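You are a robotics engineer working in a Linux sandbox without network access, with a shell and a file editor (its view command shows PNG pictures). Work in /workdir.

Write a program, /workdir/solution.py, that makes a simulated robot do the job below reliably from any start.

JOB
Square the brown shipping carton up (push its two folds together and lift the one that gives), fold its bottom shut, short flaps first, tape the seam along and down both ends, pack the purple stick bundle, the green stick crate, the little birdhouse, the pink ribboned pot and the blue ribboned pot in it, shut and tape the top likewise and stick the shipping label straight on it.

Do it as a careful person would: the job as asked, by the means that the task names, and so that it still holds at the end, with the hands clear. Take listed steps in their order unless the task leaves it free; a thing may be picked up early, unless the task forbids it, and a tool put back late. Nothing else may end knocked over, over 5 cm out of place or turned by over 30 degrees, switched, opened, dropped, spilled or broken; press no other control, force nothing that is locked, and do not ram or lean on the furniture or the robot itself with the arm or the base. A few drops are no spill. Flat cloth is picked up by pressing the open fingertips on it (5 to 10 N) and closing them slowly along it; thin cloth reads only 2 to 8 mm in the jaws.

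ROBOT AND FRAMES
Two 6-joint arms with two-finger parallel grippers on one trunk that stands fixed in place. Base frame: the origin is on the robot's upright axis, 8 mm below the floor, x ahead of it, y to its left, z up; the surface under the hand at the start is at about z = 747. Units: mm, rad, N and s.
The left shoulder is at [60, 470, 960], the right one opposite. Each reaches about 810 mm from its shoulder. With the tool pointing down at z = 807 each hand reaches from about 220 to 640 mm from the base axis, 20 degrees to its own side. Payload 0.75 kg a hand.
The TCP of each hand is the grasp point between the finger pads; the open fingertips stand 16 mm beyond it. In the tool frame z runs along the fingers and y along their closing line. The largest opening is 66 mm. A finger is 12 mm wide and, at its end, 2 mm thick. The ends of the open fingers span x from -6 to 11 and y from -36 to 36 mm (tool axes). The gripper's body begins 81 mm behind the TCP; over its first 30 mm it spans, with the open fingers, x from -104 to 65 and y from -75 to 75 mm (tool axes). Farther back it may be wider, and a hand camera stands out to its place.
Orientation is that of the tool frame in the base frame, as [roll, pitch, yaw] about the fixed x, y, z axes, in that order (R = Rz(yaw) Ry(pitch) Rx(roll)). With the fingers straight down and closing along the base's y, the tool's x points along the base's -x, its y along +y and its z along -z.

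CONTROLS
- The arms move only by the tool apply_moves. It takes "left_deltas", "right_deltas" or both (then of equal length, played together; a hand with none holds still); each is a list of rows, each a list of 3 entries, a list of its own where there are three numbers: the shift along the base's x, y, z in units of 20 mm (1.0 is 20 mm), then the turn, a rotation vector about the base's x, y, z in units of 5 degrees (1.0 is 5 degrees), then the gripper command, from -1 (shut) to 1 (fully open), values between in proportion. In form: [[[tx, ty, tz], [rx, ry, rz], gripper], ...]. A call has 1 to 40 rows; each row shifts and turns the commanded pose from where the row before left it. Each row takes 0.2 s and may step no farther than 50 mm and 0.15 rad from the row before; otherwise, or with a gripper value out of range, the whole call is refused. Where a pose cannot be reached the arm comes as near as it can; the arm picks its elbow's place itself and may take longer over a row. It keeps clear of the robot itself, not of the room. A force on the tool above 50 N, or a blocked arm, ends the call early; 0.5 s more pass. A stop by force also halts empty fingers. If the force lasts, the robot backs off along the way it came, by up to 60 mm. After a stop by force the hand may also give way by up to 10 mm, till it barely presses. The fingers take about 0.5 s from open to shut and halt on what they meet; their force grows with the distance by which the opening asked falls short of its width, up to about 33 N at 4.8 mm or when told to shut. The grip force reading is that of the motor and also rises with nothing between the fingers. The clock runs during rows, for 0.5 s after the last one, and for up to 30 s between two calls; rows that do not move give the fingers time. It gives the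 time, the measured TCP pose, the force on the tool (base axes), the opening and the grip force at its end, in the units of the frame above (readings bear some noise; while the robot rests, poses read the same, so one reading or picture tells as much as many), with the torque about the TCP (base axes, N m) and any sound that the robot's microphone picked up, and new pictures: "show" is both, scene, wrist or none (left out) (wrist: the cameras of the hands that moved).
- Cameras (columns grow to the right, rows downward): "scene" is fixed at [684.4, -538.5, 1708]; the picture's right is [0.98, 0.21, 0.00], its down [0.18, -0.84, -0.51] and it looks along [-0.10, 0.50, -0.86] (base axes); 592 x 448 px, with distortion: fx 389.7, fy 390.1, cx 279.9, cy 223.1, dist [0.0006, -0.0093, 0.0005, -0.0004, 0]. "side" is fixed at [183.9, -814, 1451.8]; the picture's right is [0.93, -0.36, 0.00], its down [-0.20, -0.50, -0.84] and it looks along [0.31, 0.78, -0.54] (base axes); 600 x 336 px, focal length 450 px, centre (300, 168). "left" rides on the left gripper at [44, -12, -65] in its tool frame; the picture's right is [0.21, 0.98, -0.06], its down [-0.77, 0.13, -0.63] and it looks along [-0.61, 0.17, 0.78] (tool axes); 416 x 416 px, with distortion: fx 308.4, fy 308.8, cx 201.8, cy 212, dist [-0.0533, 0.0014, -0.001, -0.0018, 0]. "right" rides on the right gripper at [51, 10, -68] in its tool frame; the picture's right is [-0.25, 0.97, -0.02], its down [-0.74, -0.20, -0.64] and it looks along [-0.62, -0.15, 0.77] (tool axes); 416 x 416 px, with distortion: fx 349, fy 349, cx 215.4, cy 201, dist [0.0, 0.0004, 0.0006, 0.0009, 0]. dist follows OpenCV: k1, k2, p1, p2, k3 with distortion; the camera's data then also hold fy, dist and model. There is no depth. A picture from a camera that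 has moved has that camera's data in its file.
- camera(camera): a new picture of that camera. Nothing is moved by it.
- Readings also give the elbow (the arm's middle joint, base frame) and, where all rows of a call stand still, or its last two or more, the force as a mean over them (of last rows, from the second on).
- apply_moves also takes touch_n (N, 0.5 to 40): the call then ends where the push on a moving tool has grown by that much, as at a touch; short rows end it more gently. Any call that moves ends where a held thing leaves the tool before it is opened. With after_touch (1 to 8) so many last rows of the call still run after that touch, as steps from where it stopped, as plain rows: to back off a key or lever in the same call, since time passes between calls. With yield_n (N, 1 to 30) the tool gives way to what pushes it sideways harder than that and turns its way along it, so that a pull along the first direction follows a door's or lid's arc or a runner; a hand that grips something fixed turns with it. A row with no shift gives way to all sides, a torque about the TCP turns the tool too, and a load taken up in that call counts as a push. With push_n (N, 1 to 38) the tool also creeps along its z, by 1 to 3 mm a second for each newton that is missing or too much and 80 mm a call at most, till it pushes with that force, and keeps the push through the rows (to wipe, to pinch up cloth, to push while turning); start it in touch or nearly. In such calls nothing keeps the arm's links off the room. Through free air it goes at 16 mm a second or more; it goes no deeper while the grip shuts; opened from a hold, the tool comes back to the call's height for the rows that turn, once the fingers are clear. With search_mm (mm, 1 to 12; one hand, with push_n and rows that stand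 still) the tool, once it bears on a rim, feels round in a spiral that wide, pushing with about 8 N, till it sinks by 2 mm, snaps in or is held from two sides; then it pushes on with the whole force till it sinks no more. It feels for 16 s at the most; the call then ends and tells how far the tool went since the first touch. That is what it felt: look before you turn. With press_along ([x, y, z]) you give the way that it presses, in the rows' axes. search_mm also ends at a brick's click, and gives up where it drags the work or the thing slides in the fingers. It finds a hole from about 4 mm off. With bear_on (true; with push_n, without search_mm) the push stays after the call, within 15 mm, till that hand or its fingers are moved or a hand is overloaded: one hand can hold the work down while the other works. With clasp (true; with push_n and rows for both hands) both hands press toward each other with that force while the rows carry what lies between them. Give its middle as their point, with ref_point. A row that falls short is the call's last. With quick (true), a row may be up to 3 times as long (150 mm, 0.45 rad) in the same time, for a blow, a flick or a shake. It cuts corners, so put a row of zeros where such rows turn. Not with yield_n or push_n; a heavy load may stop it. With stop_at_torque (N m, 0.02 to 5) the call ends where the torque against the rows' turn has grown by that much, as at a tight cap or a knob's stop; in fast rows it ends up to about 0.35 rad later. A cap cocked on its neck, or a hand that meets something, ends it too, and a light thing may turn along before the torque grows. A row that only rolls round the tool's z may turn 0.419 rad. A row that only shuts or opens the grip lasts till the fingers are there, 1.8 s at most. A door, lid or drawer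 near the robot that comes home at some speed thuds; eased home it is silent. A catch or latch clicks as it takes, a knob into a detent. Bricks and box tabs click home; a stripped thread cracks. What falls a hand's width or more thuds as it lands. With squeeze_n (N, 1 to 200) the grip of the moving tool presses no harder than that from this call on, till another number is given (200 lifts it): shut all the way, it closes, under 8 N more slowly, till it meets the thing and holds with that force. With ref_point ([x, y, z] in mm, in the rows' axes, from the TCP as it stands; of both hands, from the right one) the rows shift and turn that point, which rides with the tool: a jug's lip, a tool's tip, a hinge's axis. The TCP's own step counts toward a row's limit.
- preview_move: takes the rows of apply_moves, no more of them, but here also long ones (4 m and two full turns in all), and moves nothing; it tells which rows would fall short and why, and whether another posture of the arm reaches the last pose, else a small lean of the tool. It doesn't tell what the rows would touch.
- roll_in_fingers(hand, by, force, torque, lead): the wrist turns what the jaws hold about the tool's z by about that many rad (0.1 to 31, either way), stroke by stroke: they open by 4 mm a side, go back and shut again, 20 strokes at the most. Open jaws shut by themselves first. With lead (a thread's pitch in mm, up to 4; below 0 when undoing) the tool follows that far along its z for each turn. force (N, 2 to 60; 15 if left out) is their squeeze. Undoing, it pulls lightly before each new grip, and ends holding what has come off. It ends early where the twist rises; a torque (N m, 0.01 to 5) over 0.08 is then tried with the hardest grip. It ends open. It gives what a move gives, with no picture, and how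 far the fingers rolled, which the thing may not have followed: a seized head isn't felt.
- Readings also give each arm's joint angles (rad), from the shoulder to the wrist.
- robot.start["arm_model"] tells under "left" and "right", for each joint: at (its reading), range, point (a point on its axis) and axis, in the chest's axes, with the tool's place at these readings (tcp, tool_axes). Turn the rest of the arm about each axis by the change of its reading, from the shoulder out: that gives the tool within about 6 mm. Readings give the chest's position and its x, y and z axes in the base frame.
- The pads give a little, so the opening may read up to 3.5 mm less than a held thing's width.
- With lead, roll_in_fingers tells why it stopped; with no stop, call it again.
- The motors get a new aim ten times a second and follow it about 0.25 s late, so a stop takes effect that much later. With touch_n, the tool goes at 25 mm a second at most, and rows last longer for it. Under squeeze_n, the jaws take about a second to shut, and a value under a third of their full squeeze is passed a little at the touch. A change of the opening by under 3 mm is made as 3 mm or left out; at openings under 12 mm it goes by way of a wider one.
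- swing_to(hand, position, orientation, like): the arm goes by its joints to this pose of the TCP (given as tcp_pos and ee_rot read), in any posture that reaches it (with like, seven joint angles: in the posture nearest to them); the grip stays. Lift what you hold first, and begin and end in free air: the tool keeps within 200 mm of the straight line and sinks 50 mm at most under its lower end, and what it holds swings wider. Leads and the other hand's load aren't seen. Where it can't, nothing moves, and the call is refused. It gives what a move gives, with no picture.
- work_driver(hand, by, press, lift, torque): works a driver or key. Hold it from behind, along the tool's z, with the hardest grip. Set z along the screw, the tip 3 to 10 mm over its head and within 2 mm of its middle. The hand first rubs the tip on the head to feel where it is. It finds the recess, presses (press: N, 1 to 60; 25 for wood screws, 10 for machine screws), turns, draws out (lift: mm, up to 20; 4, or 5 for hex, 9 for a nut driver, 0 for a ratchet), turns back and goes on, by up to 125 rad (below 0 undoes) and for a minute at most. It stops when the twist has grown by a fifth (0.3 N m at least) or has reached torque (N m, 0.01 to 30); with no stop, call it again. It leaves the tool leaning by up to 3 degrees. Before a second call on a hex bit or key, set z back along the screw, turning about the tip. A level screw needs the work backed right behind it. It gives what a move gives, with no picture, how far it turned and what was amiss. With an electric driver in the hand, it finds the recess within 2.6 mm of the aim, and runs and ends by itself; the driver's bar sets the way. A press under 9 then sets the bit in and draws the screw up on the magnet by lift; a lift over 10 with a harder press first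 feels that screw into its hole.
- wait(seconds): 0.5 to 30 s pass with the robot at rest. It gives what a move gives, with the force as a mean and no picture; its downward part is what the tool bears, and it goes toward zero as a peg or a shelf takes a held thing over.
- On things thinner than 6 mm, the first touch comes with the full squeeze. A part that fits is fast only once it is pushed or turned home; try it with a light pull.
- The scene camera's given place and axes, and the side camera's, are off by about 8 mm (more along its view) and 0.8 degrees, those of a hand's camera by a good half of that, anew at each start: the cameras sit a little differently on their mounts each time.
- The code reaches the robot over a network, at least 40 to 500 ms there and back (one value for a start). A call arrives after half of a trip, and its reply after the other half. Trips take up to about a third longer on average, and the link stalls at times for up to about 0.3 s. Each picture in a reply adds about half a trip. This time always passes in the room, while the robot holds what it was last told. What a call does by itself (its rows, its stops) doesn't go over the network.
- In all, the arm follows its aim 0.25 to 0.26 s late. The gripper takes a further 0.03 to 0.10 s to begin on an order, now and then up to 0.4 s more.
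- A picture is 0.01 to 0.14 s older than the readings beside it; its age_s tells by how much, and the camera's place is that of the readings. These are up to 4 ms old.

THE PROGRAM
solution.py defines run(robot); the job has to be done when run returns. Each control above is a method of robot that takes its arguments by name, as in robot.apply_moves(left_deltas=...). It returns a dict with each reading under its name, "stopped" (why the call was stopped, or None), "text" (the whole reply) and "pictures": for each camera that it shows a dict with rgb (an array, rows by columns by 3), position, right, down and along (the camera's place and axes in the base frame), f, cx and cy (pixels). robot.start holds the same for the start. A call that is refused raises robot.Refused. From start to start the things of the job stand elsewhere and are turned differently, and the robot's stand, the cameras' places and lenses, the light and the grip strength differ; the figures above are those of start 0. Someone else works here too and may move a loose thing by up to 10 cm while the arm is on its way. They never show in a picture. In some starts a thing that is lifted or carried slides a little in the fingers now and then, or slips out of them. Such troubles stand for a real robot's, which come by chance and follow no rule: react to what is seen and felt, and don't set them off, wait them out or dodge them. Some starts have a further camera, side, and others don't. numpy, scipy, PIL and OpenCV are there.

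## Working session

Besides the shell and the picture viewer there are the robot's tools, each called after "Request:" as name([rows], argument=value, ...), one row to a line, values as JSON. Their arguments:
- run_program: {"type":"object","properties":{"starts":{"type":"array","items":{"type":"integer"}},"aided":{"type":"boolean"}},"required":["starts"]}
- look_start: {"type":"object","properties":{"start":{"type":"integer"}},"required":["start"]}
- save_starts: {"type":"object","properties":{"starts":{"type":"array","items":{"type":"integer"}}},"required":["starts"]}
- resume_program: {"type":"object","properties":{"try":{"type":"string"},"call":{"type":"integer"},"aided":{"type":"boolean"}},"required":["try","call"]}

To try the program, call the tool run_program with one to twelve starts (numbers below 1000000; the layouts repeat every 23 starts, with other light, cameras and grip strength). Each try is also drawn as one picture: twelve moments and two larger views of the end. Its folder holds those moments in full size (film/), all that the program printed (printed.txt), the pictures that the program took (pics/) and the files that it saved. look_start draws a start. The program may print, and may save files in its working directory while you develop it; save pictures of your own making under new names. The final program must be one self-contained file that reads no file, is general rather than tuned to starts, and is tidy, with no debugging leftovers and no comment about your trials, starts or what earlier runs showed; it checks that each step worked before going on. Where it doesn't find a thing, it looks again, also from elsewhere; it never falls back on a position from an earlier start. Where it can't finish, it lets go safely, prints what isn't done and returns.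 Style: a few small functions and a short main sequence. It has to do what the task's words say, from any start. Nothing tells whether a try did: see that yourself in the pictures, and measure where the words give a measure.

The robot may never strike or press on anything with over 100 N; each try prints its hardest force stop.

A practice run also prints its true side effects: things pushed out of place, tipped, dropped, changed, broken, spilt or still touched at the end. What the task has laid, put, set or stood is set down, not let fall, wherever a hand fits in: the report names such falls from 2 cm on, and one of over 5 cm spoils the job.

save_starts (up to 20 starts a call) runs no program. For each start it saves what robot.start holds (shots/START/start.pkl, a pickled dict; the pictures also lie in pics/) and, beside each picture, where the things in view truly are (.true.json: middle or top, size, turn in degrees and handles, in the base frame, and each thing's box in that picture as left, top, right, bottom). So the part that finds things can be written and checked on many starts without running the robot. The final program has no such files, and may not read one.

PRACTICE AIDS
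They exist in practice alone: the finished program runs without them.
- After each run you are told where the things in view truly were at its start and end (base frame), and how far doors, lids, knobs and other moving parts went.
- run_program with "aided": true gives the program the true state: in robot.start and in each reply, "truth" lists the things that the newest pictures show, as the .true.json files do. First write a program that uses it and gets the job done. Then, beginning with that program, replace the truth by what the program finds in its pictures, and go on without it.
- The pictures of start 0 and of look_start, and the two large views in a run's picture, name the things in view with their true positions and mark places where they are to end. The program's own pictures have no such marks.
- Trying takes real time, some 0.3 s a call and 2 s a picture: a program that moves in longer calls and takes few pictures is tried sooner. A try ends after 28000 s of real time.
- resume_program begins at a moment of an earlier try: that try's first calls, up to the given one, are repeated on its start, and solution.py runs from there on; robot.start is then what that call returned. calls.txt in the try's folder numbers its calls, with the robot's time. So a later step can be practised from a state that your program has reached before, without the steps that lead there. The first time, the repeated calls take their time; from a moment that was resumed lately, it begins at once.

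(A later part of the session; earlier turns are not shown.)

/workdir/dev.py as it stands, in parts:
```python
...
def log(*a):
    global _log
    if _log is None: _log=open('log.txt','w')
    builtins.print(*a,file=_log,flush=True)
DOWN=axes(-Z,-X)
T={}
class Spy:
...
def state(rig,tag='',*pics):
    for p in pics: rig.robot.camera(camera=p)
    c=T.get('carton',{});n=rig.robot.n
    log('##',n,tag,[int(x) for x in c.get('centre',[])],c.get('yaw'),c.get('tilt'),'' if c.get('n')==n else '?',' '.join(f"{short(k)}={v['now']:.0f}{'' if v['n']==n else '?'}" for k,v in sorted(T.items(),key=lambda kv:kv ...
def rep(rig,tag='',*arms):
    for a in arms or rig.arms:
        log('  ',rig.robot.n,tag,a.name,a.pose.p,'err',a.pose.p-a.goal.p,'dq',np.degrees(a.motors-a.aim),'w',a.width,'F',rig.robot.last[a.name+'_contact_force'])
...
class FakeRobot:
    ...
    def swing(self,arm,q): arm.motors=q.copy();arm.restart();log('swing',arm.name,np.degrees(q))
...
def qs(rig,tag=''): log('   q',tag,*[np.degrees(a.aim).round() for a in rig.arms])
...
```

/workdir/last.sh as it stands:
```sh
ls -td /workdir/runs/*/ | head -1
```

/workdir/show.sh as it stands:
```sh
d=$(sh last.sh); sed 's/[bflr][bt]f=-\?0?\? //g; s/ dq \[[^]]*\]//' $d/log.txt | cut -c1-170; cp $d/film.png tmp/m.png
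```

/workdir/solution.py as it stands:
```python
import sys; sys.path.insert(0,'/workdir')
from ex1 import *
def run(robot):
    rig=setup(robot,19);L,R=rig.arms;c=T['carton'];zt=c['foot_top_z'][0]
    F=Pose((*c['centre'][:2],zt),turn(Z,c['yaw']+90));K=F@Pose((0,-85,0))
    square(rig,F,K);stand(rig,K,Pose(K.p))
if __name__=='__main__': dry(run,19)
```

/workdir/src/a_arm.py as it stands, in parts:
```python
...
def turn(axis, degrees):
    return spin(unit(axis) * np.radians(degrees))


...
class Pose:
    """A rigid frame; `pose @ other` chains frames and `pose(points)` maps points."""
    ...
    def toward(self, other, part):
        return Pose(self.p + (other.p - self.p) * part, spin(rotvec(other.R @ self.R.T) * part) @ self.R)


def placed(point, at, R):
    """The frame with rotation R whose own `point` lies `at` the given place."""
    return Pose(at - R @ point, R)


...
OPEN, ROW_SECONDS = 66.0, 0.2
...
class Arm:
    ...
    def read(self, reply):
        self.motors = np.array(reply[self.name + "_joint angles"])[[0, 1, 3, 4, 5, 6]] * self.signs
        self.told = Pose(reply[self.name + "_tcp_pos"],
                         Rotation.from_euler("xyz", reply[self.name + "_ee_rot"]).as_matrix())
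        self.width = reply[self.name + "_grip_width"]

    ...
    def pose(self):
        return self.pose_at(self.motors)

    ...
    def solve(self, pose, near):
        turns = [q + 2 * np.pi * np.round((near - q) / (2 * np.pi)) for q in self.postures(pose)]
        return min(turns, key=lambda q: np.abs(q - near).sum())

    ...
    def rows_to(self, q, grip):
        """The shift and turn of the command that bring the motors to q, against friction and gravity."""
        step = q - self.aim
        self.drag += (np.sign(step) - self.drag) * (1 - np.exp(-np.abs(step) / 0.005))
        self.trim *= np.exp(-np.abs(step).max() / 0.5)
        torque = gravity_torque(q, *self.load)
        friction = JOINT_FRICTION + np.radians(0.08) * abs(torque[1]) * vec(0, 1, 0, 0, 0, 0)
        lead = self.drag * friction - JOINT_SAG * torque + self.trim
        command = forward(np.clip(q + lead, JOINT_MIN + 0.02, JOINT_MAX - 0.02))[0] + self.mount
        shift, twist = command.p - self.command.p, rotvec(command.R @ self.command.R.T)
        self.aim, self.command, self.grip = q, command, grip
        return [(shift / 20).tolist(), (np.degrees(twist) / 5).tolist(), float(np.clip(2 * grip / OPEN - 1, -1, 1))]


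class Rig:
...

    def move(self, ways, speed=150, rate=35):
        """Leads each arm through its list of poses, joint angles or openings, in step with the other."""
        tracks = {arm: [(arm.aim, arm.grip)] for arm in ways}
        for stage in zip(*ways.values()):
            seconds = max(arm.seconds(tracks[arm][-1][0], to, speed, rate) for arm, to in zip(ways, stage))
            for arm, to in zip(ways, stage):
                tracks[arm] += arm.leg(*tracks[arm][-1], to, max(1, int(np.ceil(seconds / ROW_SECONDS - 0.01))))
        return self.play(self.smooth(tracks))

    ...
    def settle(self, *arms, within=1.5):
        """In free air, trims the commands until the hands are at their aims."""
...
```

Request:
run_program(starts=[19], aided=true)

```text
start 19: the program ran to its end; ended at 47 s after 36 calls; force stops 0; side effects: none; picture: runs/017_start19/film.png
truly, at the start (base frame, mm): brown shipping carton middle [426.0, 81.0, 737.0], turned -95.0 degrees; purple stick bundle middle [285.0, 307.0, 747.0], turned -72.0 degrees; brown shipping carton inside top [381.0, 85.0, 824.0], turned -95.0 degrees; green stick crate middle [371.0, 316.0, 751.0], turned -141.0 degrees; little birdhouse middle [620.0, -34.0, 766.0], turned -118.0 degrees; pink ribboned pot middle [599.0, 199.0, 766.0], turned 133.0 degrees; blue ribboned pot middle [535.0, 296.0, 766.0], turned -168.0 degrees; shipping label middle [673.0, -326.0, 811.0], turned -99.0 degrees; brown shipping carton back wall middle [411.0, -88.0, 747.0], turned to 178.0 degrees (shut 90.0, open 0.0); brown shipping carton back bottom flap middle [318.0, -80.0, 747.0], turned to 0.0 degrees (shut 90.0, open 0.0); brown shipping carton back top flap middle [505.0,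 -96.0, 747.0], turned to 0.0 degrees (shut 90.0, open 0.0); red tape gun middle [426.0, -342.0, 764.0], turned 0.0 degrees; brown shipping carton front bottom flap middle [332.0, 89.0, 737.0], turned to 0.0 degrees (shut 90.0, open 0.0); brown shipping carton front top flap middle [519.0, 74.0, 737.0], turned to 0.0 degrees (shut 90.0, open 0.0); brown shipping carton left wall middle [428.0, 116.0, 744.0], turned to 2.0 degrees (shut 90.0, open 0.0); brown shipping carton left bottom flap middle [339.0, 124.0, 744.0], turned to 0.0 degrees (shut 90.0, open 0.0)
truly, at the end (base frame, mm): brown shipping carton middle [238.0, 4.0, 872.0], turned -72.0 degrees; purple stick bundle middle [285.0, 307.0, 747.0], turned -72.0 degrees; brown shipping carton inside top [321.0, 30.0, 916.0], turned -72.0 degrees; green stick crate middle [371.0, 316.0, 751.0], turned -141.0 degrees; little birdhouse middle [620.0, -34.0, 766.0], turned -118.0 degrees; pink ribboned pot middle [599.0, 199.0, 766.0], turned 133.0 degrees; blue ribboned pot middle [535.0, 296.0, 766.0], turned -168.0 degrees; shipping label middle [673.0, -326.0, 811.0], turned -99.0 degrees; brown shipping carton right bottom flap middle [360.0, -124.0, 962.0], turned to 0.4 degrees (shut 90.0, open 0.0); brown shipping carton back bottom flap middle [410.0, -19.0, 966.0], turned to 0.4 degrees (shut 90.0, open 0.0); brown shipping carton left bottom flap middle [288.0, 108.0, 962.0], turned to 1.3 degrees (shut 90.0, open 0.0); brown shipping carton right wall middle [360.0, -124.0, 872.0], turned to 64.4 degrees (shut 90.0, open 0.0); brown shipping carton back wall middle [410.0, -19.0, 872.0], turned to 115.6 degrees (shut 90.0, open 0.0); brown shipping carton left wall middle [288.0, 109.0, 872.0],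 turned to 64.4 degrees (shut 90.0, open 0.0); brown shipping carton front bottom flap middle [238.0, 4.0, 966.0], turned to 0.0 degrees (shut 90.0, open 0.0); brown shipping carton right top flap middle [360.0, -124.0, 782.0], turned to -0.0 degrees (shut 90.0, open 0.0)
truly, parts that move: brown shipping carton back wall turns from 90 (shut) to 0 (open) degrees: 178 at the start, 87.6 to 178 on the way, 115.6 at the end; brown shipping carton back bottom flap turns from 90 (shut) to 0 (open) degrees: 0 at the start, 0 to 0.4 on the way, 0.4 at the end; brown shipping carton back top flap turns from 90 (shut) to 0 (open) degrees: 0 at the start, 0 to 0 on the way, -0 at the end; brown shipping carton front bottom flap turns from 90 (shut) to 0 (open) degrees: 0 at the start, 0 to 0 on the way, 0 at the end; brown shipping carton front top flap turns from 90 (shut) to 0 (open) degrees: 0 at the start, 0 to 0 on the way, 0 at the end; brown shipping carton left wall turns from 90 (shut) to 0 (open) degrees: 2 at the start, 2 to 92.4 on the way, 64.4 at the end; brown shipping carton left bottom flap turns from 90 (shut) to 0 (open) degrees: 0 at the start, 0 to 1.3 on the way, 1.3 at the end; brown shipping carton left top flap turns from 90 (shut) to 0 (open) degrees: 0 at the start, 0 to 0 on the way, -0 at the end
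```

```bash
cd /workdir && sh show.sh
```

```text
   5 table left [437.  218.9 754.3] err [-0.9  2.2  5. ] w 0.0 F [-15.2, 12.1, 21.0]
   5 table right [ 401.3 -191.   760.3] err [-0.9 -0.1  2.4] w 65.7 F [-2.4, -2.5, 21.5]
tip offsets 5.013300693318001 -0.6182283877726604
   10 ready left [436.8 216.1 751. ] err [-1.1 -0.6 -0.3] w 0.0 F [-12.8, 5.2, 4.6]
   10 ready right [ 402.3 -191.4  768.7] err [ 0.1 -0.4 -0.7] w 66.0 F [-3.9, -3.0, 4.0]
## 12 squared [417, 1, 740] -95.0 1  bw=92 lw=88
   12  left [428.7 132.3 748.5] err [-1.5  3.2 -3.4] w 0.0 F [-12.5, 7.1, 6.0]
   12  right [ 411.3 -101.   942. ] err [1.3 0.7 4.7] w 66.0 F [-0.2, -3.7, -0.8]
## 14 corner [419, 1, 739] -94.0 1  bw=88 lw=92
   14  left [428.9 131.8 748.4] err [-1.3  2.7 -3.5] w 0.0 F [-11.5, 6.2, 4.7]
   14  right [411.8 -95.5 939.7] err [ 2.   9.6 35.4] w 63.4 F [-13.4, -9.4, 21.7]
## 16 left away [419, 1, 737] -94.0 0  bw=88 lw=92
## 19 clasp [429, 0, 737] -95.0 0  bw=90 lw=90
   19  left [442.8 139.  875.2] err [13.  15.2 -0.3] w 49.8 F [-9.7, 23.3, 6.0]
   19  right [ 419.6 -106.7  943. ] err [ 9.6 -4.4 34. ] w 65.3 F [3.2, -10.7, 23.0]
## 21 clasp2 [431, -1, 737] -94.0 0  bw=90 lw=90
   21  left [442.9 138.1 875. ] err [13.1 14.2 -0.5] w 49.8 F [-10.4, 22.0, 6.8]
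   21  right [ 419.6 -140.2  939.6] err [12.3 -7.  31.1] w 60.4 F [-2.5, -11.5, 28.5]
   q  [ -21.   45.  103. -102.   82.   56.] [ 23.  34. 119. 116.  76. -66.]
## 25 stood [238, 4, 872] -72.0 90  lbf=1 bw=116 lw=64 rw=64
   25  left [469.4 121.6 879.4] err [-1.2 -0.6 -0.6] w 49.8 F [3.9, 0.1, 4.5]
   25  right [ 504.  -133.3  879.6] err [ 0.4 -1.7 -0.4] w 66.0 F [2.3, 1.4, 4.6]
   q  [-24.  34.  96. -76.  55. -63.] [20. 37. 90. 76. 56. 62.]
## 27 rel 124 [238, 4, 872] -72.0 90  lbf=1 bw=116 lw=64 rw=64
## 29 rel 135 [238, 4, 872] -72.0 90  lbf=1 bw=116 lw=64 rw=64
## 31 rel 150 [238, 4, 872] -72.0 90  lbf=1 bw=116 lw=64 rw=64
## 33 rel 175 [238, 4, 872] -72.0 90  lbf=1 bw=116 lw=64 rw=64
## 36 free [238, 4, 872] -72.0 90  lbf=1 bw=116 lw=64 rw=64
```

View /workdir/tmp/m.png

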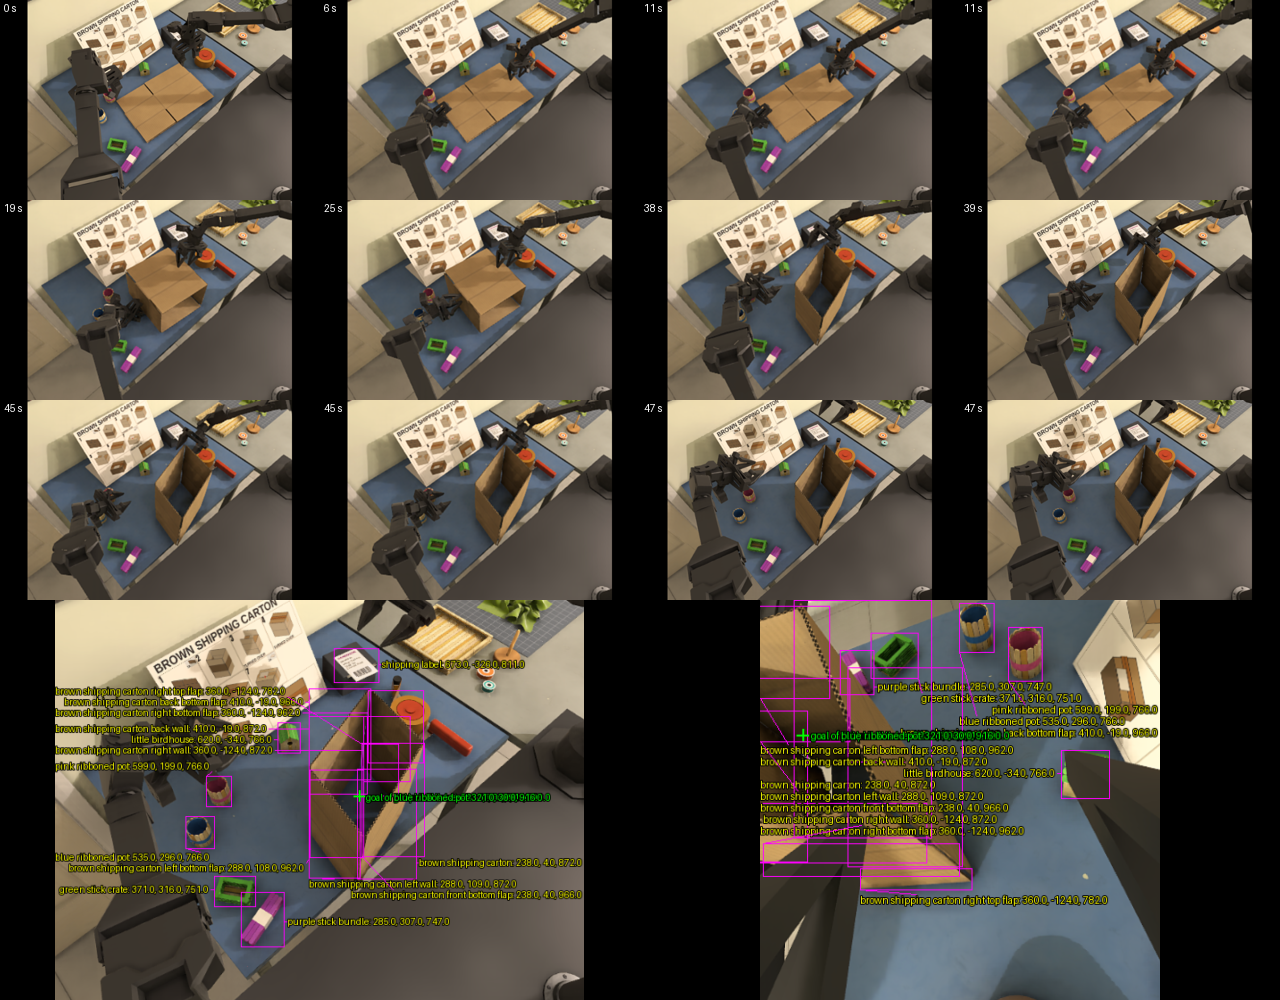

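```bash
cd /workdir && cat > ex1.py <<'E'
from dev import *
TIP=vec(0,0,16);HOOK=vec(0,-33,16);LHOOK=vec(0,33,16)
def lean(side,deg): return turn(X,-side*deg)@DOWN
def both(rig,w,**k): return rig.move({rig.left:[a for a,b in w],rig.right:[b for a,b in w]},**k)
def square(rig,F,K,hr=8.5):
    L,R=rig.arms
    pl=F@placed(TIP,vec(0,129,0),lean(1,27));pr=F@placed(HOOK,vec(0,-299,0),lean(-1,19))
    rig.swing(L,L.solve(pl+Z*200,L.aim));rig.swing(R,R.solve(pr+Z*200,R.aim));rig.go(L,0)
    rig.move({L:[pl+Z*60,pl+Z*25],R:[pr+Z*60,pr+Z*25]});rig.settle(L,R)
    rig.move({L:[pl],R:[pr+-Z*3]},speed=30);rep(rig,'table')
    dl,dr=L.pose.p[2]-pl.p[2],R.pose.p[2]-pr.p[2];log('tip offsets',dl,dr)
    L.shift[2]-=dl;R.shift[2]-=dr
    rig.move({L:[pl+Z*15,pl+Z*2],R:[pr+Z*20,pr+Z*hr]},speed=30);rig.settle(L,R,within=.8);rep(rig,'ready')
    shift=(F.inv@K).p[1]
    def at(d,th,ll,lr,ph=0):
        t=np.radians(th);s=shift*(1-np.cos(t));p=np.radians(ph);s+=120*(1-np.cos(p))
        return F@placed(TIP,vec(0,-111-d+s+240*np.cos(p),2+min(th,30)*.12+240*np.sin(p)),lean(1,ll)),F@placed(HOOK,vec(0,-128+d+s-171*np.cos(t),hr-6+171*np.sin(t)),lean(-1,lr))
    both(rig,[at(*a) for a in((16,2,27,19),(22,5,27,19),(24,9,27,19),(24,14,27,19))],speed=40);state(rig,'14','side')
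    both(rig,[at(*a) for a in((22,22,27,19),(20,40,27,19),(17,60,30,19),(14,75,38,22),(12,90,45,26),(12,90,50,38,17),(12,90,55,50,35))],speed=40);state(rig,'over','side');rep(rig)
    both(rig,[at(*a) for a in((12,90,50,38,17),(9,90,45,26))],speed=40);state(rig,'squared','side');rep(rig)
def stand(rig,K,S):
    L,R=rig.arms
    rig.go(R,K@placed(HOOK,vec(0,-122,167),lean(-1,0)),speed=40);state(rig,'corner','side');rep(rig)
    left=lambda y,l=90,g=0:placed(LHOOK,vec(0,y,52),turn(Z,g)@lean(1,l))
    right=lambda y,g=0:placed(TIP,vec(0,-y,52),turn(Z,-g)@lean(-1,90))
    M=K+Z*88.5
    rig.go(L,K@placed(TIP,vec(0,145,25),lean(1,45)),K@placed(TIP,vec(0,150,150),lean(1,45)),K@placed(TIP,vec(0,150,200),lean(1,35)),66,M@left(131,27)+Z*25);state(rig,'left away','side')
    rig.go(L,M@left(129,27),speed=40);rep(rig)
    rig.go(R,R.goal+Z*30,M@right(150)+Z*50,50,M@right(145));state(rig,'right away','side')
    rig.go(R,M@right(124),speed=40);both(rig,[(M@left(114,40),M@right(112))],speed=40);state(rig,'clasp','side');rep(rig)
    rig.go(L,M@left(114,65),M@left(114));state(rig,'clasp2','side');rep(rig);qs(rig)
    up=M+Z*140;top=S@Pose((0,0,228),turn(Y,90))
    way=[(up,0)]+[(up.toward(top,k/9),30*k/9) for k in range(1,10)]+[(S@Pose((0,0,137),turn(Y,90)),30)]
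    both(rig,[(m@left(114,90,g),m@right(112,g)) for m,g in way],speed=70,rate=25);state(rig,'stood','side','scene');rep(rig);qs(rig)
    m=way[-1][0]
    for y in(124,135,150):
        both(rig,[(m@left(y,90,30),m@right(y,30))],speed=30);state(rig,f'rel {y}','side')
    both(rig,[(L.goal+Z*200,R.goal+Z*200)]);state(rig,'free','side','scene')
E
python3 solution.py | grep '   q'
```

```text
   q  [ -21.   41.  104. -101.   82.   53.] [ 23.  40. 117. 117.  78. -71.]
   q  [-22.  39.  87. -73.  58. -66.] [22. 33. 98. 80. 54. 57.]
```

Request:
run_program(starts=[19], aided=true)

```text
start 19: the program crashed; ended at 35 s after 22 calls; force stops 0; side effects: pc carton back is still touched; picture: runs/018_start19/film.png
truly, at the start (base frame, mm): brown shipping carton middle [426.0, 81.0, 737.0], turned -95.0 degrees; purple stick bundle middle [285.0, 307.0, 747.0], turned -72.0 degrees; brown shipping carton inside top [381.0, 85.0, 824.0], turned -95.0 degrees; green stick crate middle [371.0, 316.0, 751.0], turned -141.0 degrees; little birdhouse middle [620.0, -34.0, 766.0], turned -118.0 degrees; pink ribboned pot middle [599.0, 199.0, 766.0], turned 133.0 degrees; blue ribboned pot middle [535.0, 296.0, 766.0], turned -168.0 degrees; shipping label middle [673.0, -326.0, 811.0], turned -99.0 degrees; brown shipping carton back wall middle [411.0, -88.0, 747.0], turned to 178.0 degrees (shut 90.0, open 0.0); brown shipping carton back bottom flap middle [318.0, -80.0, 747.0], turned to 0.0 degrees (shut 90.0, open 0.0); brown shipping carton back top flap middle [505.0, -96.0, 747.0], turned to 0.0 degrees (shut 90.0, open 0.0); red tape gun middle [426.0, -342.0, 764.0], turned 0.0 degrees; brown shipping carton front bottom flap middle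 [332.0, 89.0, 737.0], turned to 0.0 degrees (shut 90.0, open 0.0); brown shipping carton front top flap middle [519.0, 74.0, 737.0], turned to 0.0 degrees (shut 90.0, open 0.0); brown shipping carton left wall middle [428.0, 116.0, 744.0], turned to 2.0 degrees (shut 90.0, open 0.0); brown shipping carton left bottom flap middle [339.0, 124.0, 744.0], turned to 0.0 degrees (shut 90.0, open 0.0)
truly, at the end (base frame, mm): brown shipping carton middle [419.0, -6.0, 737.0], turned -95.0 degrees; purple stick bundle middle [285.0, 307.0, 747.0], turned -72.0 degrees; green stick crate middle [371.0, 316.0, 751.0], turned -141.0 degrees; pink ribboned pot middle [599.0, 199.0, 766.0], turned 133.0 degrees; blue ribboned pot middle [535.0, 296.0, 766.0], turned -168.0 degrees; shipping label middle [673.0, -326.0, 811.0], turned -99.0 degrees; brown shipping carton left wall middle [431.0, 116.0, 824.0], turned to 89.9 degrees (shut 90.0, open 0.0); brown shipping carton back wall middle [419.0, -6.0, 911.0], turned to 90.1 degrees (shut 90.0, open 0.0); brown shipping carton right wall middle [408.0, -127.0, 824.0], turned to 89.9 degrees (shut 90.0, open 0.0); brown shipping carton left bottom flap middle [341.0, 124.0, 824.0], turned to 0.0 degrees (shut 90.0, open 0.0); brown shipping carton back bottom flap middle [326.0, 3.0, 911.0], turned to 0.0 degrees (shut 90.0, open 0.0); brown shipping carton left top flap middle [520.0, 107.0, 824.0], turned to 0.0 degrees (shut 90.0, open 0.0); brown shipping carton back top flap middle [512.0, -15.0, 911.0], turned to 0.0 degrees (shut 90.0, open 0.0); brown shipping carton right bottom flap middle [318.0, -119.0, 824.0], turned to -0.0 degrees (shut 90.0, open 0.0); brown shipping carton right top flap middle [497.0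, -135.0, 824.0], turned to -0.0 degrees (shut 90.0, open 0.0); brown shipping carton front bottom flap middle [326.0, 3.0, 737.0], turned to 0.1 degrees (shut 90.0, open 0.0)
truly, parts that move: brown shipping carton back wall turns from 90 (shut) to 0 (open) degrees: 178 at the start, 52.9 to 178 on the way, 90.1 at the end; brown shipping carton back bottom flap turns from 90 (shut) to 0 (open) degrees: 0 at the start, 0 to 0 on the way, 0 at the end; brown shipping carton back top flap turns from 90 (shut) to 0 (open) degrees: 0 at the start, 0 to 0 on the way, 0 at the end; brown shipping carton front bottom flap turns from 90 (shut) to 0 (open) degrees: 0 at the start, 0 to 0.1 on the way, 0.1 at the end; brown shipping carton front top flap turns from 90 (shut) to 0 (open) degrees: 0 at the start, 0 to 0 on the way, 0 at the end; brown shipping carton left wall turns from 90 (shut) to 0 (open) degrees: 2 at the start, 2 to 127.1 on the way, 89.9 at the end; brown shipping carton left bottom flap turns from 90 (shut) to 0 (open) degrees: 0 at the start, 0 to 0 on the way, 0 at the end; brown shipping carton left top flap turns from 90 (shut) to 0 (open) degrees: 0 at the start, 0 to 0 on the way, 0 at the end
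Traceback (most recent call last):
  File "solution.py", line 6, in run
    square(rig,F,K);stand(rig,K,Pose(K.p))
                    ~~~~~^^^^^^^^^^^^^^^^^
  File "/workdir/ex1.py", line 29, in stand
    rig.go(R,R.goal+Z*30,M@right(150)+Z*50,50,M@right(145));state(rig,'right away','side')
    ~~~~~~^^^^^^^^^^^^^^^^^^^^^^^^^^^^^^^^^^^^^^^^^^^^^^^^^
  File "/workdir/src/a_arm.py", line 255, in go
    return self.move({arm: way}, **pace)
           ~~~~~~~~~^^^^^^^^^^^^^^^^^^^^
  File "/workdir/src/a_arm.py", line 242, in move
    return self.play(self.smooth(tracks))
           ~~~~~~~~~^^^^^^^^^^^^^^^^^^^^^
  File "/workdir/src/a_arm.py", line 228, in play
    stopped = self.note(self.robot.apply_moves(**rows))["stopped"]
                        ~~~~~~~~~~~~~~~~~~~~~~^^^^^^^^
  File "/workdir/dev.py", line 18, in f
    r=getattr(s._r,k)(**kw);s.n+=1;s.upd(r)
Refused: row 1 steps farther than a row can; nothing moved
```

```bash
cd /workdir && sh show.sh
```

```text
   5 table left [435.9 219.4 754.3] err [-1.9  2.7  5. ] w 0.0 F [-23.7, 13.9, 22.5]
   5 table right [ 402.9 -192.9  760.5] err [ 0.7 -2.   2.6] w 66.0 F [-2.2, -3.6, 14.8]
tip offsets 5.016824404795898 -0.39953132733353414
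   10 ready left [436.7 216.3 751.5] err [-1.2 -0.4  0.3] w 0.0 F [-12.9, 5.5, 4.4]
   10 ready right [ 402.8 -190.   769.5] err [0.6 1.  0.1] w 66.0 F [-8.8, -6.8, 5.6]
## 12 14 [432, 80, 737] -95.0 0  bw=167 lw=13
## 14 over [421, -5, 810] -95.0 36  bw=53 lw=127 rw=127
   14  left [428.4 105.6 886.5] err [ 0.4  1.3 -0.9] w 0.0 F [-2.5, 1.8, -8.1]
   14  right [412.7 -90.4 947.5] err [ 1.6 -1.7  3.5] w 66.0 F [3.0, 0.7, 4.1]
## 16 squared [419, -6, 738] -96.0 1  bw=88 lw=92 rw=92?
   16  left [430.4 126.6 750.6] err [ 0.3 -0.5 -1.3] w 0.0 F [-11.8, 7.5, 5.1]
   16  right [ 411.1 -100.1  937.8] err [ 0.9 -0.4  0.5] w 66.0 F [-10.9, -9.8, -1.1]
## 18 corner [419, -6, 737] -95.0 0  bw=90 lw=90 rw=92?
   18  left [430.6 126.7 749.4] err [ 0.6 -0.4 -2.5] w 0.0 F [-10.4, 6.4, 2.2]
   18  right [412.4 -91.4 927.2] err [1.6 1.  9.2] w 66.0 F [-10.2, -12.5, 5.4]
## 20 left away [419, -6, 737] -95.0 0  bw=90 lw=90 rw=92?
   21  left [427.8 100.8 910.6] err [-0.1 -2.   5.8] w 65.3 F [5.5, 1.0, 13.0]
   21  right [412.2 -92.5 927.2] err [ 1.3 -0.2  9.2] w 65.7 F [-8.7, -12.5, 7.7]
```

View /workdir/tmp/m.png

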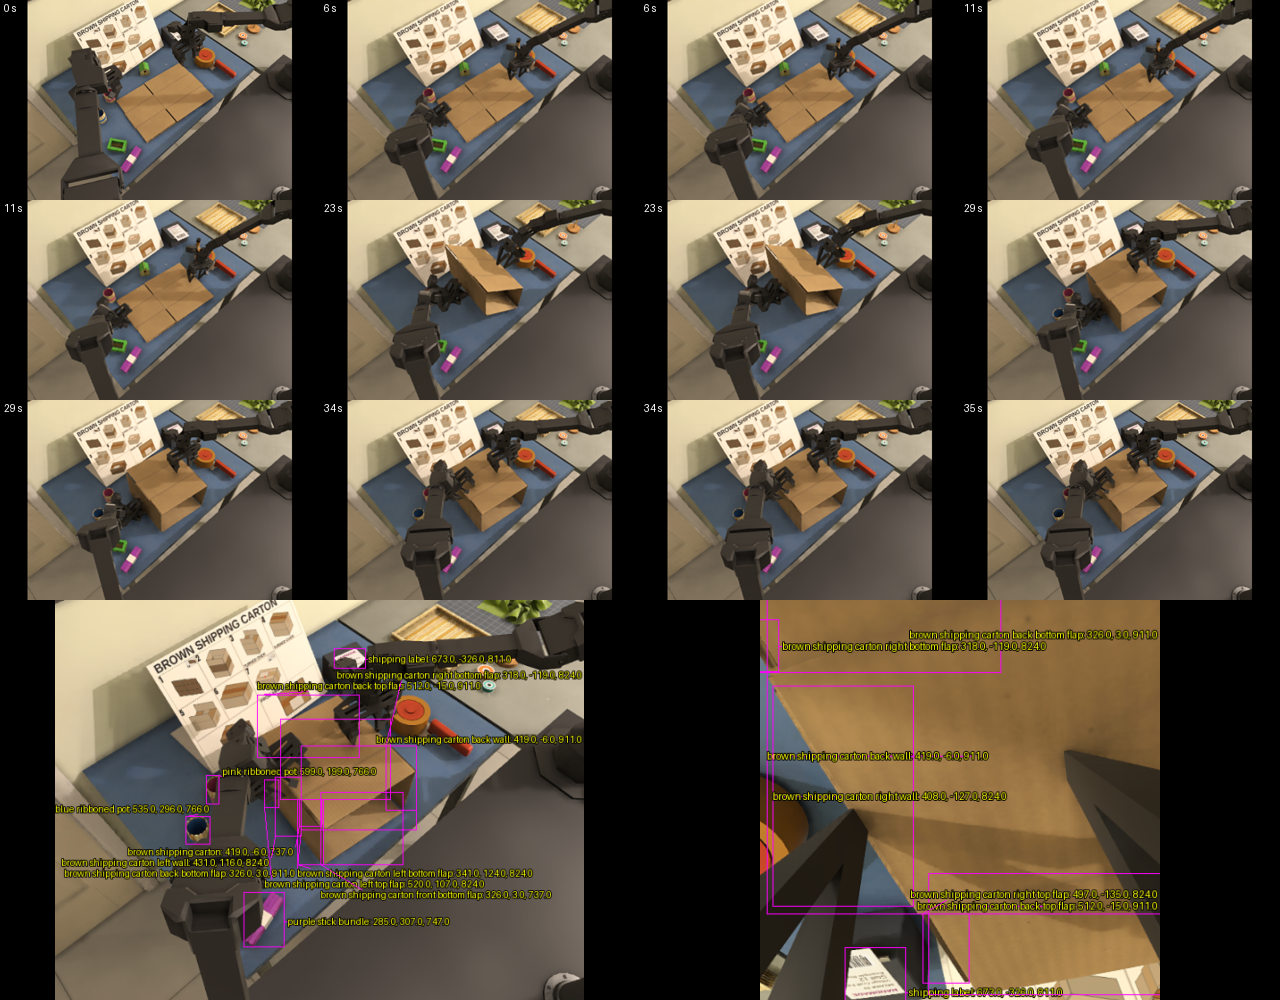

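```bash
cd /workdir && python3 - <<'E'
s=open('src/a_arm.py').read()
s=s.replace('''        self.aim, self.command, self.grip = q, command, grip
        return [(shift / 20).tolist(), (np.degrees(twist) / 5).tolist(), float(np.clip(2 * grip / OPEN - 1, -1, 1))]''','''        part = 1 / max(1, np.linalg.norm(shift) / 49, np.linalg.norm(twist) / 0.148)
        self.aim, self.command, self.grip = q, self.command.toward(command, part), grip
        return [(shift * part / 20).tolist(), (np.degrees(twist) * part / 5).tolist(),
                float(np.clip(2 * grip / OPEN - 1, -1, 1))]''')
s=s.replace("speed=150, rate=35","speed=130, rate=32")
open('src/a_arm.py','w').write(s)
E
```

```text
(no output)
```

Request:
run_program(starts=[19], aided=true)

```text
start 19: the program ran to its end; ended at 63 s after 43 calls; force stops 0; side effects: pc carton front bottom is still touched; picture: runs/019_start19/film.png
truly, at the start (base frame, mm): brown shipping carton middle [426.0, 81.0, 737.0], turned -95.0 degrees; purple stick bundle middle [285.0, 307.0, 747.0], turned -72.0 degrees; brown shipping carton inside top [381.0, 85.0, 824.0], turned -95.0 degrees; green stick crate middle [371.0, 316.0, 751.0], turned -141.0 degrees; little birdhouse middle [620.0, -34.0, 766.0], turned -118.0 degrees; pink ribboned pot middle [599.0, 199.0, 766.0], turned 133.0 degrees; blue ribboned pot middle [535.0, 296.0, 766.0], turned -168.0 degrees; shipping label middle [673.0, -326.0, 811.0], turned -99.0 degrees; brown shipping carton back wall middle [411.0, -88.0, 747.0], turned to 178.0 degrees (shut 90.0, open 0.0); brown shipping carton back bottom flap middle [318.0, -80.0, 747.0], turned to 0.0 degrees (shut 90.0, open 0.0); brown shipping carton back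 top flap middle [505.0, -96.0, 747.0], turned to 0.0 degrees (shut 90.0, open 0.0); red tape gun middle [426.0, -342.0, 764.0], turned 0.0 degrees; brown shipping carton front bottom flap middle [332.0, 89.0, 737.0], turned to 0.0 degrees (shut 90.0, open 0.0); brown shipping carton front top flap middle [519.0, 74.0, 737.0], turned to 0.0 degrees (shut 90.0, open 0.0); brown shipping carton left wall middle [428.0, 116.0, 744.0], turned to 2.0 degrees (shut 90.0, open 0.0); brown shipping carton left bottom flap middle [339.0, 124.0, 744.0], turned to 0.0 degrees (shut 90.0, open 0.0)
truly, at the end (base frame, mm): brown shipping carton middle [335.0, 45.0, 790.0], turned -47.0 degrees; purple stick bundle middle [285.0, 307.0, 747.0], turned -72.0 degrees; brown shipping carton inside top [328.0, -14.0, 867.0], turned -47.0 degrees; green stick crate middle [371.0, 316.0, 751.0], turned -141.0 degrees; little birdhouse middle [626.0, -33.0, 766.0], turned -122.0 degrees; pink ribboned pot middle [599.0, 199.0, 766.0], turned 133.0 degrees; blue ribboned pot middle [535.0, 296.0, 766.0], turned -168.0 degrees; shipping label middle [673.0, -326.0, 811.0], turned -99.0 degrees; brown shipping carton left top flap middle [382.0, 126.0, 873.0], turned to 0.0 degrees (shut 90.0, open 0.0); brown shipping carton back wall middle [445.0, -74.0, 848.0], turned to 135.3 degrees (shut 90.0, open 0.0); brown shipping carton back bottom flap middle [377.0, -138.0, 847.0], turned to 0.1 degrees (shut 90.0, open 0.0); brown shipping carton back top flap middle [514.0, -11.0, 848.0], turned to 0.0 degrees (shut 90.0, open 0.0); brown shipping carton left wall middle [316.0, 65.0, 873.0], turned to 44.7 degrees (shut 90.0, open 0.0); brown shipping carton front top flap middle [404.0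, 108.0, 790.0], turned to 1.1 degrees (shut 90.0, open 0.0); brown shipping carton right bottom flap middle [398.0, -155.0, 764.0], turned to 0.4 degrees (shut 90.0, open 0.0); brown shipping carton left bottom flap middle [250.0, 3.0, 873.0], turned to -0.0 degrees (shut 90.0, open 0.0)
truly, parts that move: brown shipping carton back wall turns from 90 (shut) to 0 (open) degrees: 178 at the start, 52.9 to 178 on the way, 135.3 at the end; brown shipping carton back bottom flap turns from 90 (shut) to 0 (open) degrees: 0 at the start, 0 to 0.1 on the way, 0.1 at the end; brown shipping carton back top flap turns from 90 (shut) to 0 (open) degrees: 0 at the start, 0 to 0 on the way, 0 at the end; brown shipping carton front bottom flap turns from 90 (shut) to 0 (open) degrees: 0 at the start, 0 to 1.1 on the way, 1.1 at the end; brown shipping carton front top flap turns from 90 (shut) to 0 (open) degrees: 0 at the start, 0 to 1.1 on the way, 1.1 at the end; brown shipping carton left wall turns from 90 (shut) to 0 (open) degrees: 2 at the start, 2 to 127.1 on the way, 44.7 at the end; brown shipping carton left bottom flap turns from 90 (shut) to 0 (open) degrees: 0 at the start, 0 to 0 on the way, -0 at the end; brown shipping carton left top flap turns from 90 (shut) to 0 (open) degrees: 0 at the start, 0 to 0 on the way, 0 at the end
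```

```bash
cd /workdir && sh show.sh | tail -22
```

```text
## 20 corner [418, -6, 737] -95.0 0  bw=89 lw=91 rw=92?
   20  left [430.6 126.5 749.4] err [ 0.5 -0.6 -2.5] w 0.0 F [-10.7, 6.6, 3.8]
   20  right [411.4 -90.4 926.2] err [0.5 1.9 8.2] w 66.0 F [-9.9, -12.1, 4.6]
## 22 left away [418, -6, 737] -95.0 0  bw=89 lw=91 rw=92?
   23  left [428.  100.4 911.2] err [ 0.1 -2.4  6.5] w 65.7 F [5.8, -0.7, 13.2]
   23  right [411.7 -92.1 926.7] err [0.9 0.3 8.7] w 65.7 F [-11.6, -13.8, 6.9]
## 25 right away [418, -6, 737] -95.0 0  bw=90 lw=90 rw=92?
## 28 clasp [427, 1, 737] -95.0 0  bw=90 lw=90 rw=92?
   28  left [436.6 106.4 910.6] err [ 9.4 11.4  1.6] w 66.0 F [15.2, 1.9, 2.2]
   28  right [ 414.5 -139.2  875.4] err [ 7.1 -8.  -0.1] w 50.2 F [-10.1, -17.6, 8.2]
## 30 clasp2 [429, 1, 738] -95.0 0  bw=90 lw=90 rw=92?
   30  left [441.1 139.2 905.3] err [11.1 13.3 -3.2] w 65.7 F [3.0, 13.2, 3.2]
   30  right [ 415.6 -139.2  875.7] err [ 8.2 -8.   0.2] w 50.2 F [-9.4, -18.9, 8.2]
   q  [ -21.   40.  104. -101.   82.   52.] [ 23.  39. 118. 117.  78. -70.]
## 34 stood [335, 45, 790] -47.0 26  fbf=1? ftf=1 bw=135 lw=45 rw=92?
   34  left [503.5 123.3 881.3] err [-0.1 -0.9  1.3] w 65.7 F [4.1, -0.3, 4.3]
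   34  right [ 472.1 -130.6  879.8] err [ 1.5 -1.  -0.2] w 50.2 F [1.8, -0.5, 5.0]
   q  [-22.  39.  87. -73.  58. -67.] [22. 33. 98. 79. 54. 58.]
## 36 rel 124 [335, 45, 790] -47.0 26  fbf=1? ftf=1 bw=135 lw=45 rw=92?
## 38 rel 135 [335, 45, 790] -47.0 26  fbf=1? ftf=1 bw=135 lw=45 rw=92?
## 40 rel 150 [335, 45, 790] -47.0 26  fbf=1? ftf=1 bw=135 lw=45? rw=92?
## 43 free [335, 45, 790] -47.0 26  fbf=1? ftf=1 bw=135 lw=45 rw=92?
```

View /workdir/tmp/m.png

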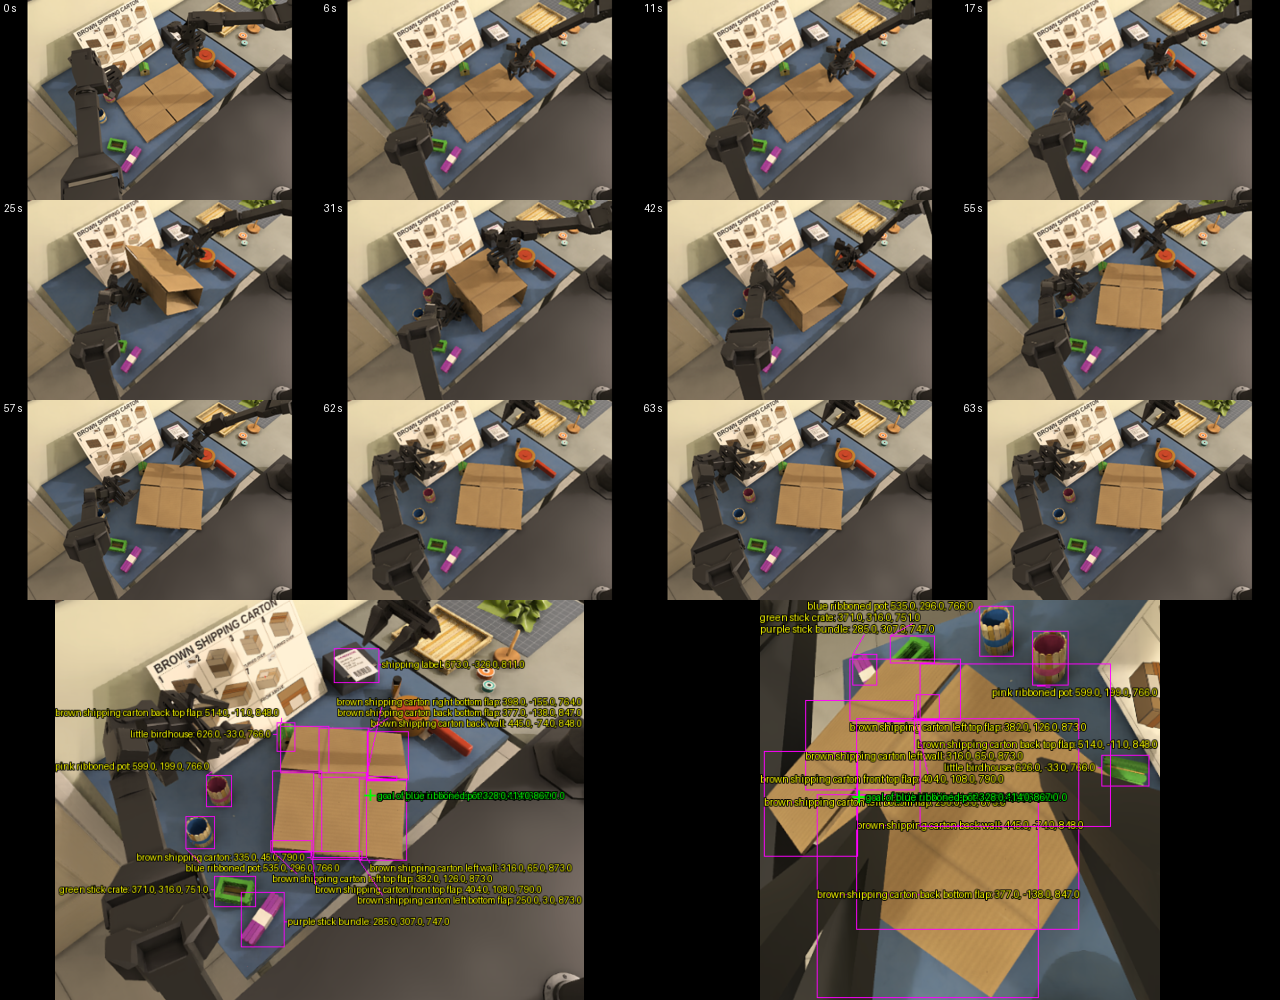

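```bash
cd /workdir && cat >> dev.py <<'E'
def mark(rig,tag='',**extra):
    n=rig.robot.n;log('== mark',n,tag)
    pickle.dump(dict(arms=[a.__dict__ for a in rig.arms],T=dict(T),extra=extra),open(f'mark{n}.pkl','wb'))
def resume(robot,tr,n):
    d=pickle.load(open(glob.glob(f'/workdir/runs/{tr:03d}_*/mark{n}.pkl')[0],'rb'));T.update(d['T'])
    if getattr(robot,'fake',False) is True: robot.start['truth']=[]
    rig=Rig(Spy(robot));rig.robot.n=n;rig.reply=robot.start
    for a,s in zip(rig.arms,d['arms']): a.__dict__.update(s)
    return rig,d['extra']
E
python3 - <<'E'
s=open('/workdir/ex1.py').read()
s=s.replace("""    both(rig,[(m@left(114,90,g),m@right(112,g)) for m,g in way],speed=70,rate=25);""","""    mark(rig,'clasped')
    for m,g in way: both(rig,[(m@left(114,90,g),m@right(112,g))],speed=70,rate=25);state(rig,g,'side');rep(rig)
    """)
s+="    mark(rig,'free')\n"
open('/workdir/ex1.py','w').write(s)
s=open('/workdir/dev.py').read()
s=s.replace("getattr(robot,'fake',False) is True","isinstance(robot,FakeRobot)")
open('/workdir/dev.py','w').write(s)
E
```

```text
(no output)
```

Request:
run_program(starts=[19], aided=true)

```text
start 19: the program ran to its end; ended at 66 s after 60 calls; force stops 0; side effects: none; picture: runs/020_start19/film.png
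truly, at the start (base frame, mm): brown shipping carton middle [426.0, 81.0, 737.0], turned -95.0 degrees; purple stick bundle middle [285.0, 307.0, 747.0], turned -72.0 degrees; brown shipping carton inside top [381.0, 85.0, 824.0], turned -95.0 degrees; green stick crate middle [371.0, 316.0, 751.0], turned -141.0 degrees; little birdhouse middle [620.0, -34.0, 766.0], turned -118.0 degrees; pink ribboned pot middle [599.0, 199.0, 766.0], turned 133.0 degrees; blue ribboned pot middle [535.0, 296.0, 766.0], turned -168.0 degrees; shipping label middle [673.0, -326.0, 811.0], turned -99.0 degrees; brown shipping carton back wall middle [411.0, -88.0, 747.0], turned to 178.0 degrees (shut 90.0, open 0.0); brown shipping carton back bottom flap middle [318.0, -80.0, 747.0], turned to 0.0 degrees (shut 90.0, open 0.0); brown shipping carton back top flap middle [505.0, -96.0, 747.0], turned to 0.0 degrees (shut 90.0, open 0.0); red tape gun middle [426.0, -342.0, 764.0], turned 0.0 degrees; brown shipping carton front bottom flap middle [332.0, 89.0, 737.0], turned to 0.0 degrees (shut 90.0, open 0.0); brown shipping carton front top flap middle [519.0, 74.0, 737.0], turned to 0.0 degrees (shut 90.0, open 0.0); brown shipping carton left wall middle [428.0, 116.0, 744.0], turned to 2.0 degrees (shut 90.0, open 0.0); brown shipping carton left bottom flap middle [339.0, 124.0, 744.0], turned to 0.0 degrees (shut 90.0, open 0.0)
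truly, at the end (base frame, mm): brown shipping carton middle [447.0, -5.0, 737.0], turned -19.0 degrees; purple stick bundle middle [285.0, 307.0, 747.0], turned -72.0 degrees; brown shipping carton inside top [433.0, -47.0, 824.0], turned -19.0 degrees; green stick crate middle [371.0, 316.0, 751.0], turned -141.0 degrees; pink ribboned pot middle [599.0, 199.0, 766.0], turned 133.0 degrees; blue ribboned pot middle [535.0, 296.0, 766.0], turned -168.0 degrees; shipping label middle [673.0, -326.0, 811.0], turned -99.0 degrees; brown shipping carton back bottom flap middle [528.0, -131.0, 865.0], turned to 0.4 degrees (shut 90.0, open 0.0); brown shipping carton back top flap middle [588.0, 47.0, 865.0], turned to 0.4 degrees (shut 90.0, open 0.0); brown shipping carton back wall middle [558.0, -42.0, 865.0], turned to 133.2 degrees (shut 90.0, open 0.0); brown shipping carton left top flap middle [416.0, 100.0, 803.0], turned to -0.8 degrees (shut 90.0, open 0.0); brown shipping carton right bottom flap middle [588.0, -148.0, 800.0], turned to 0.6 degrees (shut 90.0, open 0.0); brown shipping carton left bottom flap middle [359.0, -70.0, 802.0], turned to 0.2 degrees (shut 90.0, open 0.0); brown shipping carton left wall middle [387.0, 15.0, 802.0], turned to 46.8 degrees (shut 90.0, open 0.0); brown shipping carton right top flap middle [646.0, 23.0, 800.0], turned to 0.8 degrees (shut 90.0, open 0.0); brown shipping carton front bottom flap middle [417.0, -94.0, 738.0], turned to 1.1 degrees (shut 90.0, open 0.0)
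truly, parts that move: brown shipping carton back wall turns from 90 (shut) to 0 (open) degrees: 178 at the start, 52.7 to 178 on the way, 133.2 at the end; brown shipping carton back bottom flap turns from 90 (shut) to 0 (open) degrees: 0 at the start, 0 to 0.4 on the way, 0.4 at the end; brown shipping carton back top flap turns from 90 (shut) to 0 (open) degrees: 0 at the start, 0 to 0.4 on the way, 0.4 at the end; brown shipping carton front bottom flap turns from 90 (shut) to 0 (open) degrees: 0 at the start, 0 to 1.1 on the way, 1.1 at the end; brown shipping carton front top flap turns from 90 (shut) to 0 (open) degrees: 0 at the start, 0 to 1.1 on the way, 1.1 at the end; brown shipping carton left wall turns from 90 (shut) to 0 (open) degrees: 2 at the start, 2 to 127.3 on the way, 46.8 at the end; brown shipping carton left bottom flap turns from 90 (shut) to 0 (open) degrees: 0 at the start, 0 to 0.2 on the way, 0.2 at the end; brown shipping carton left top flap turns from 90 (shut) to 0 (open) degrees: 0 at the start, -0.8 to 0 on the way, -0.8 at the end
```

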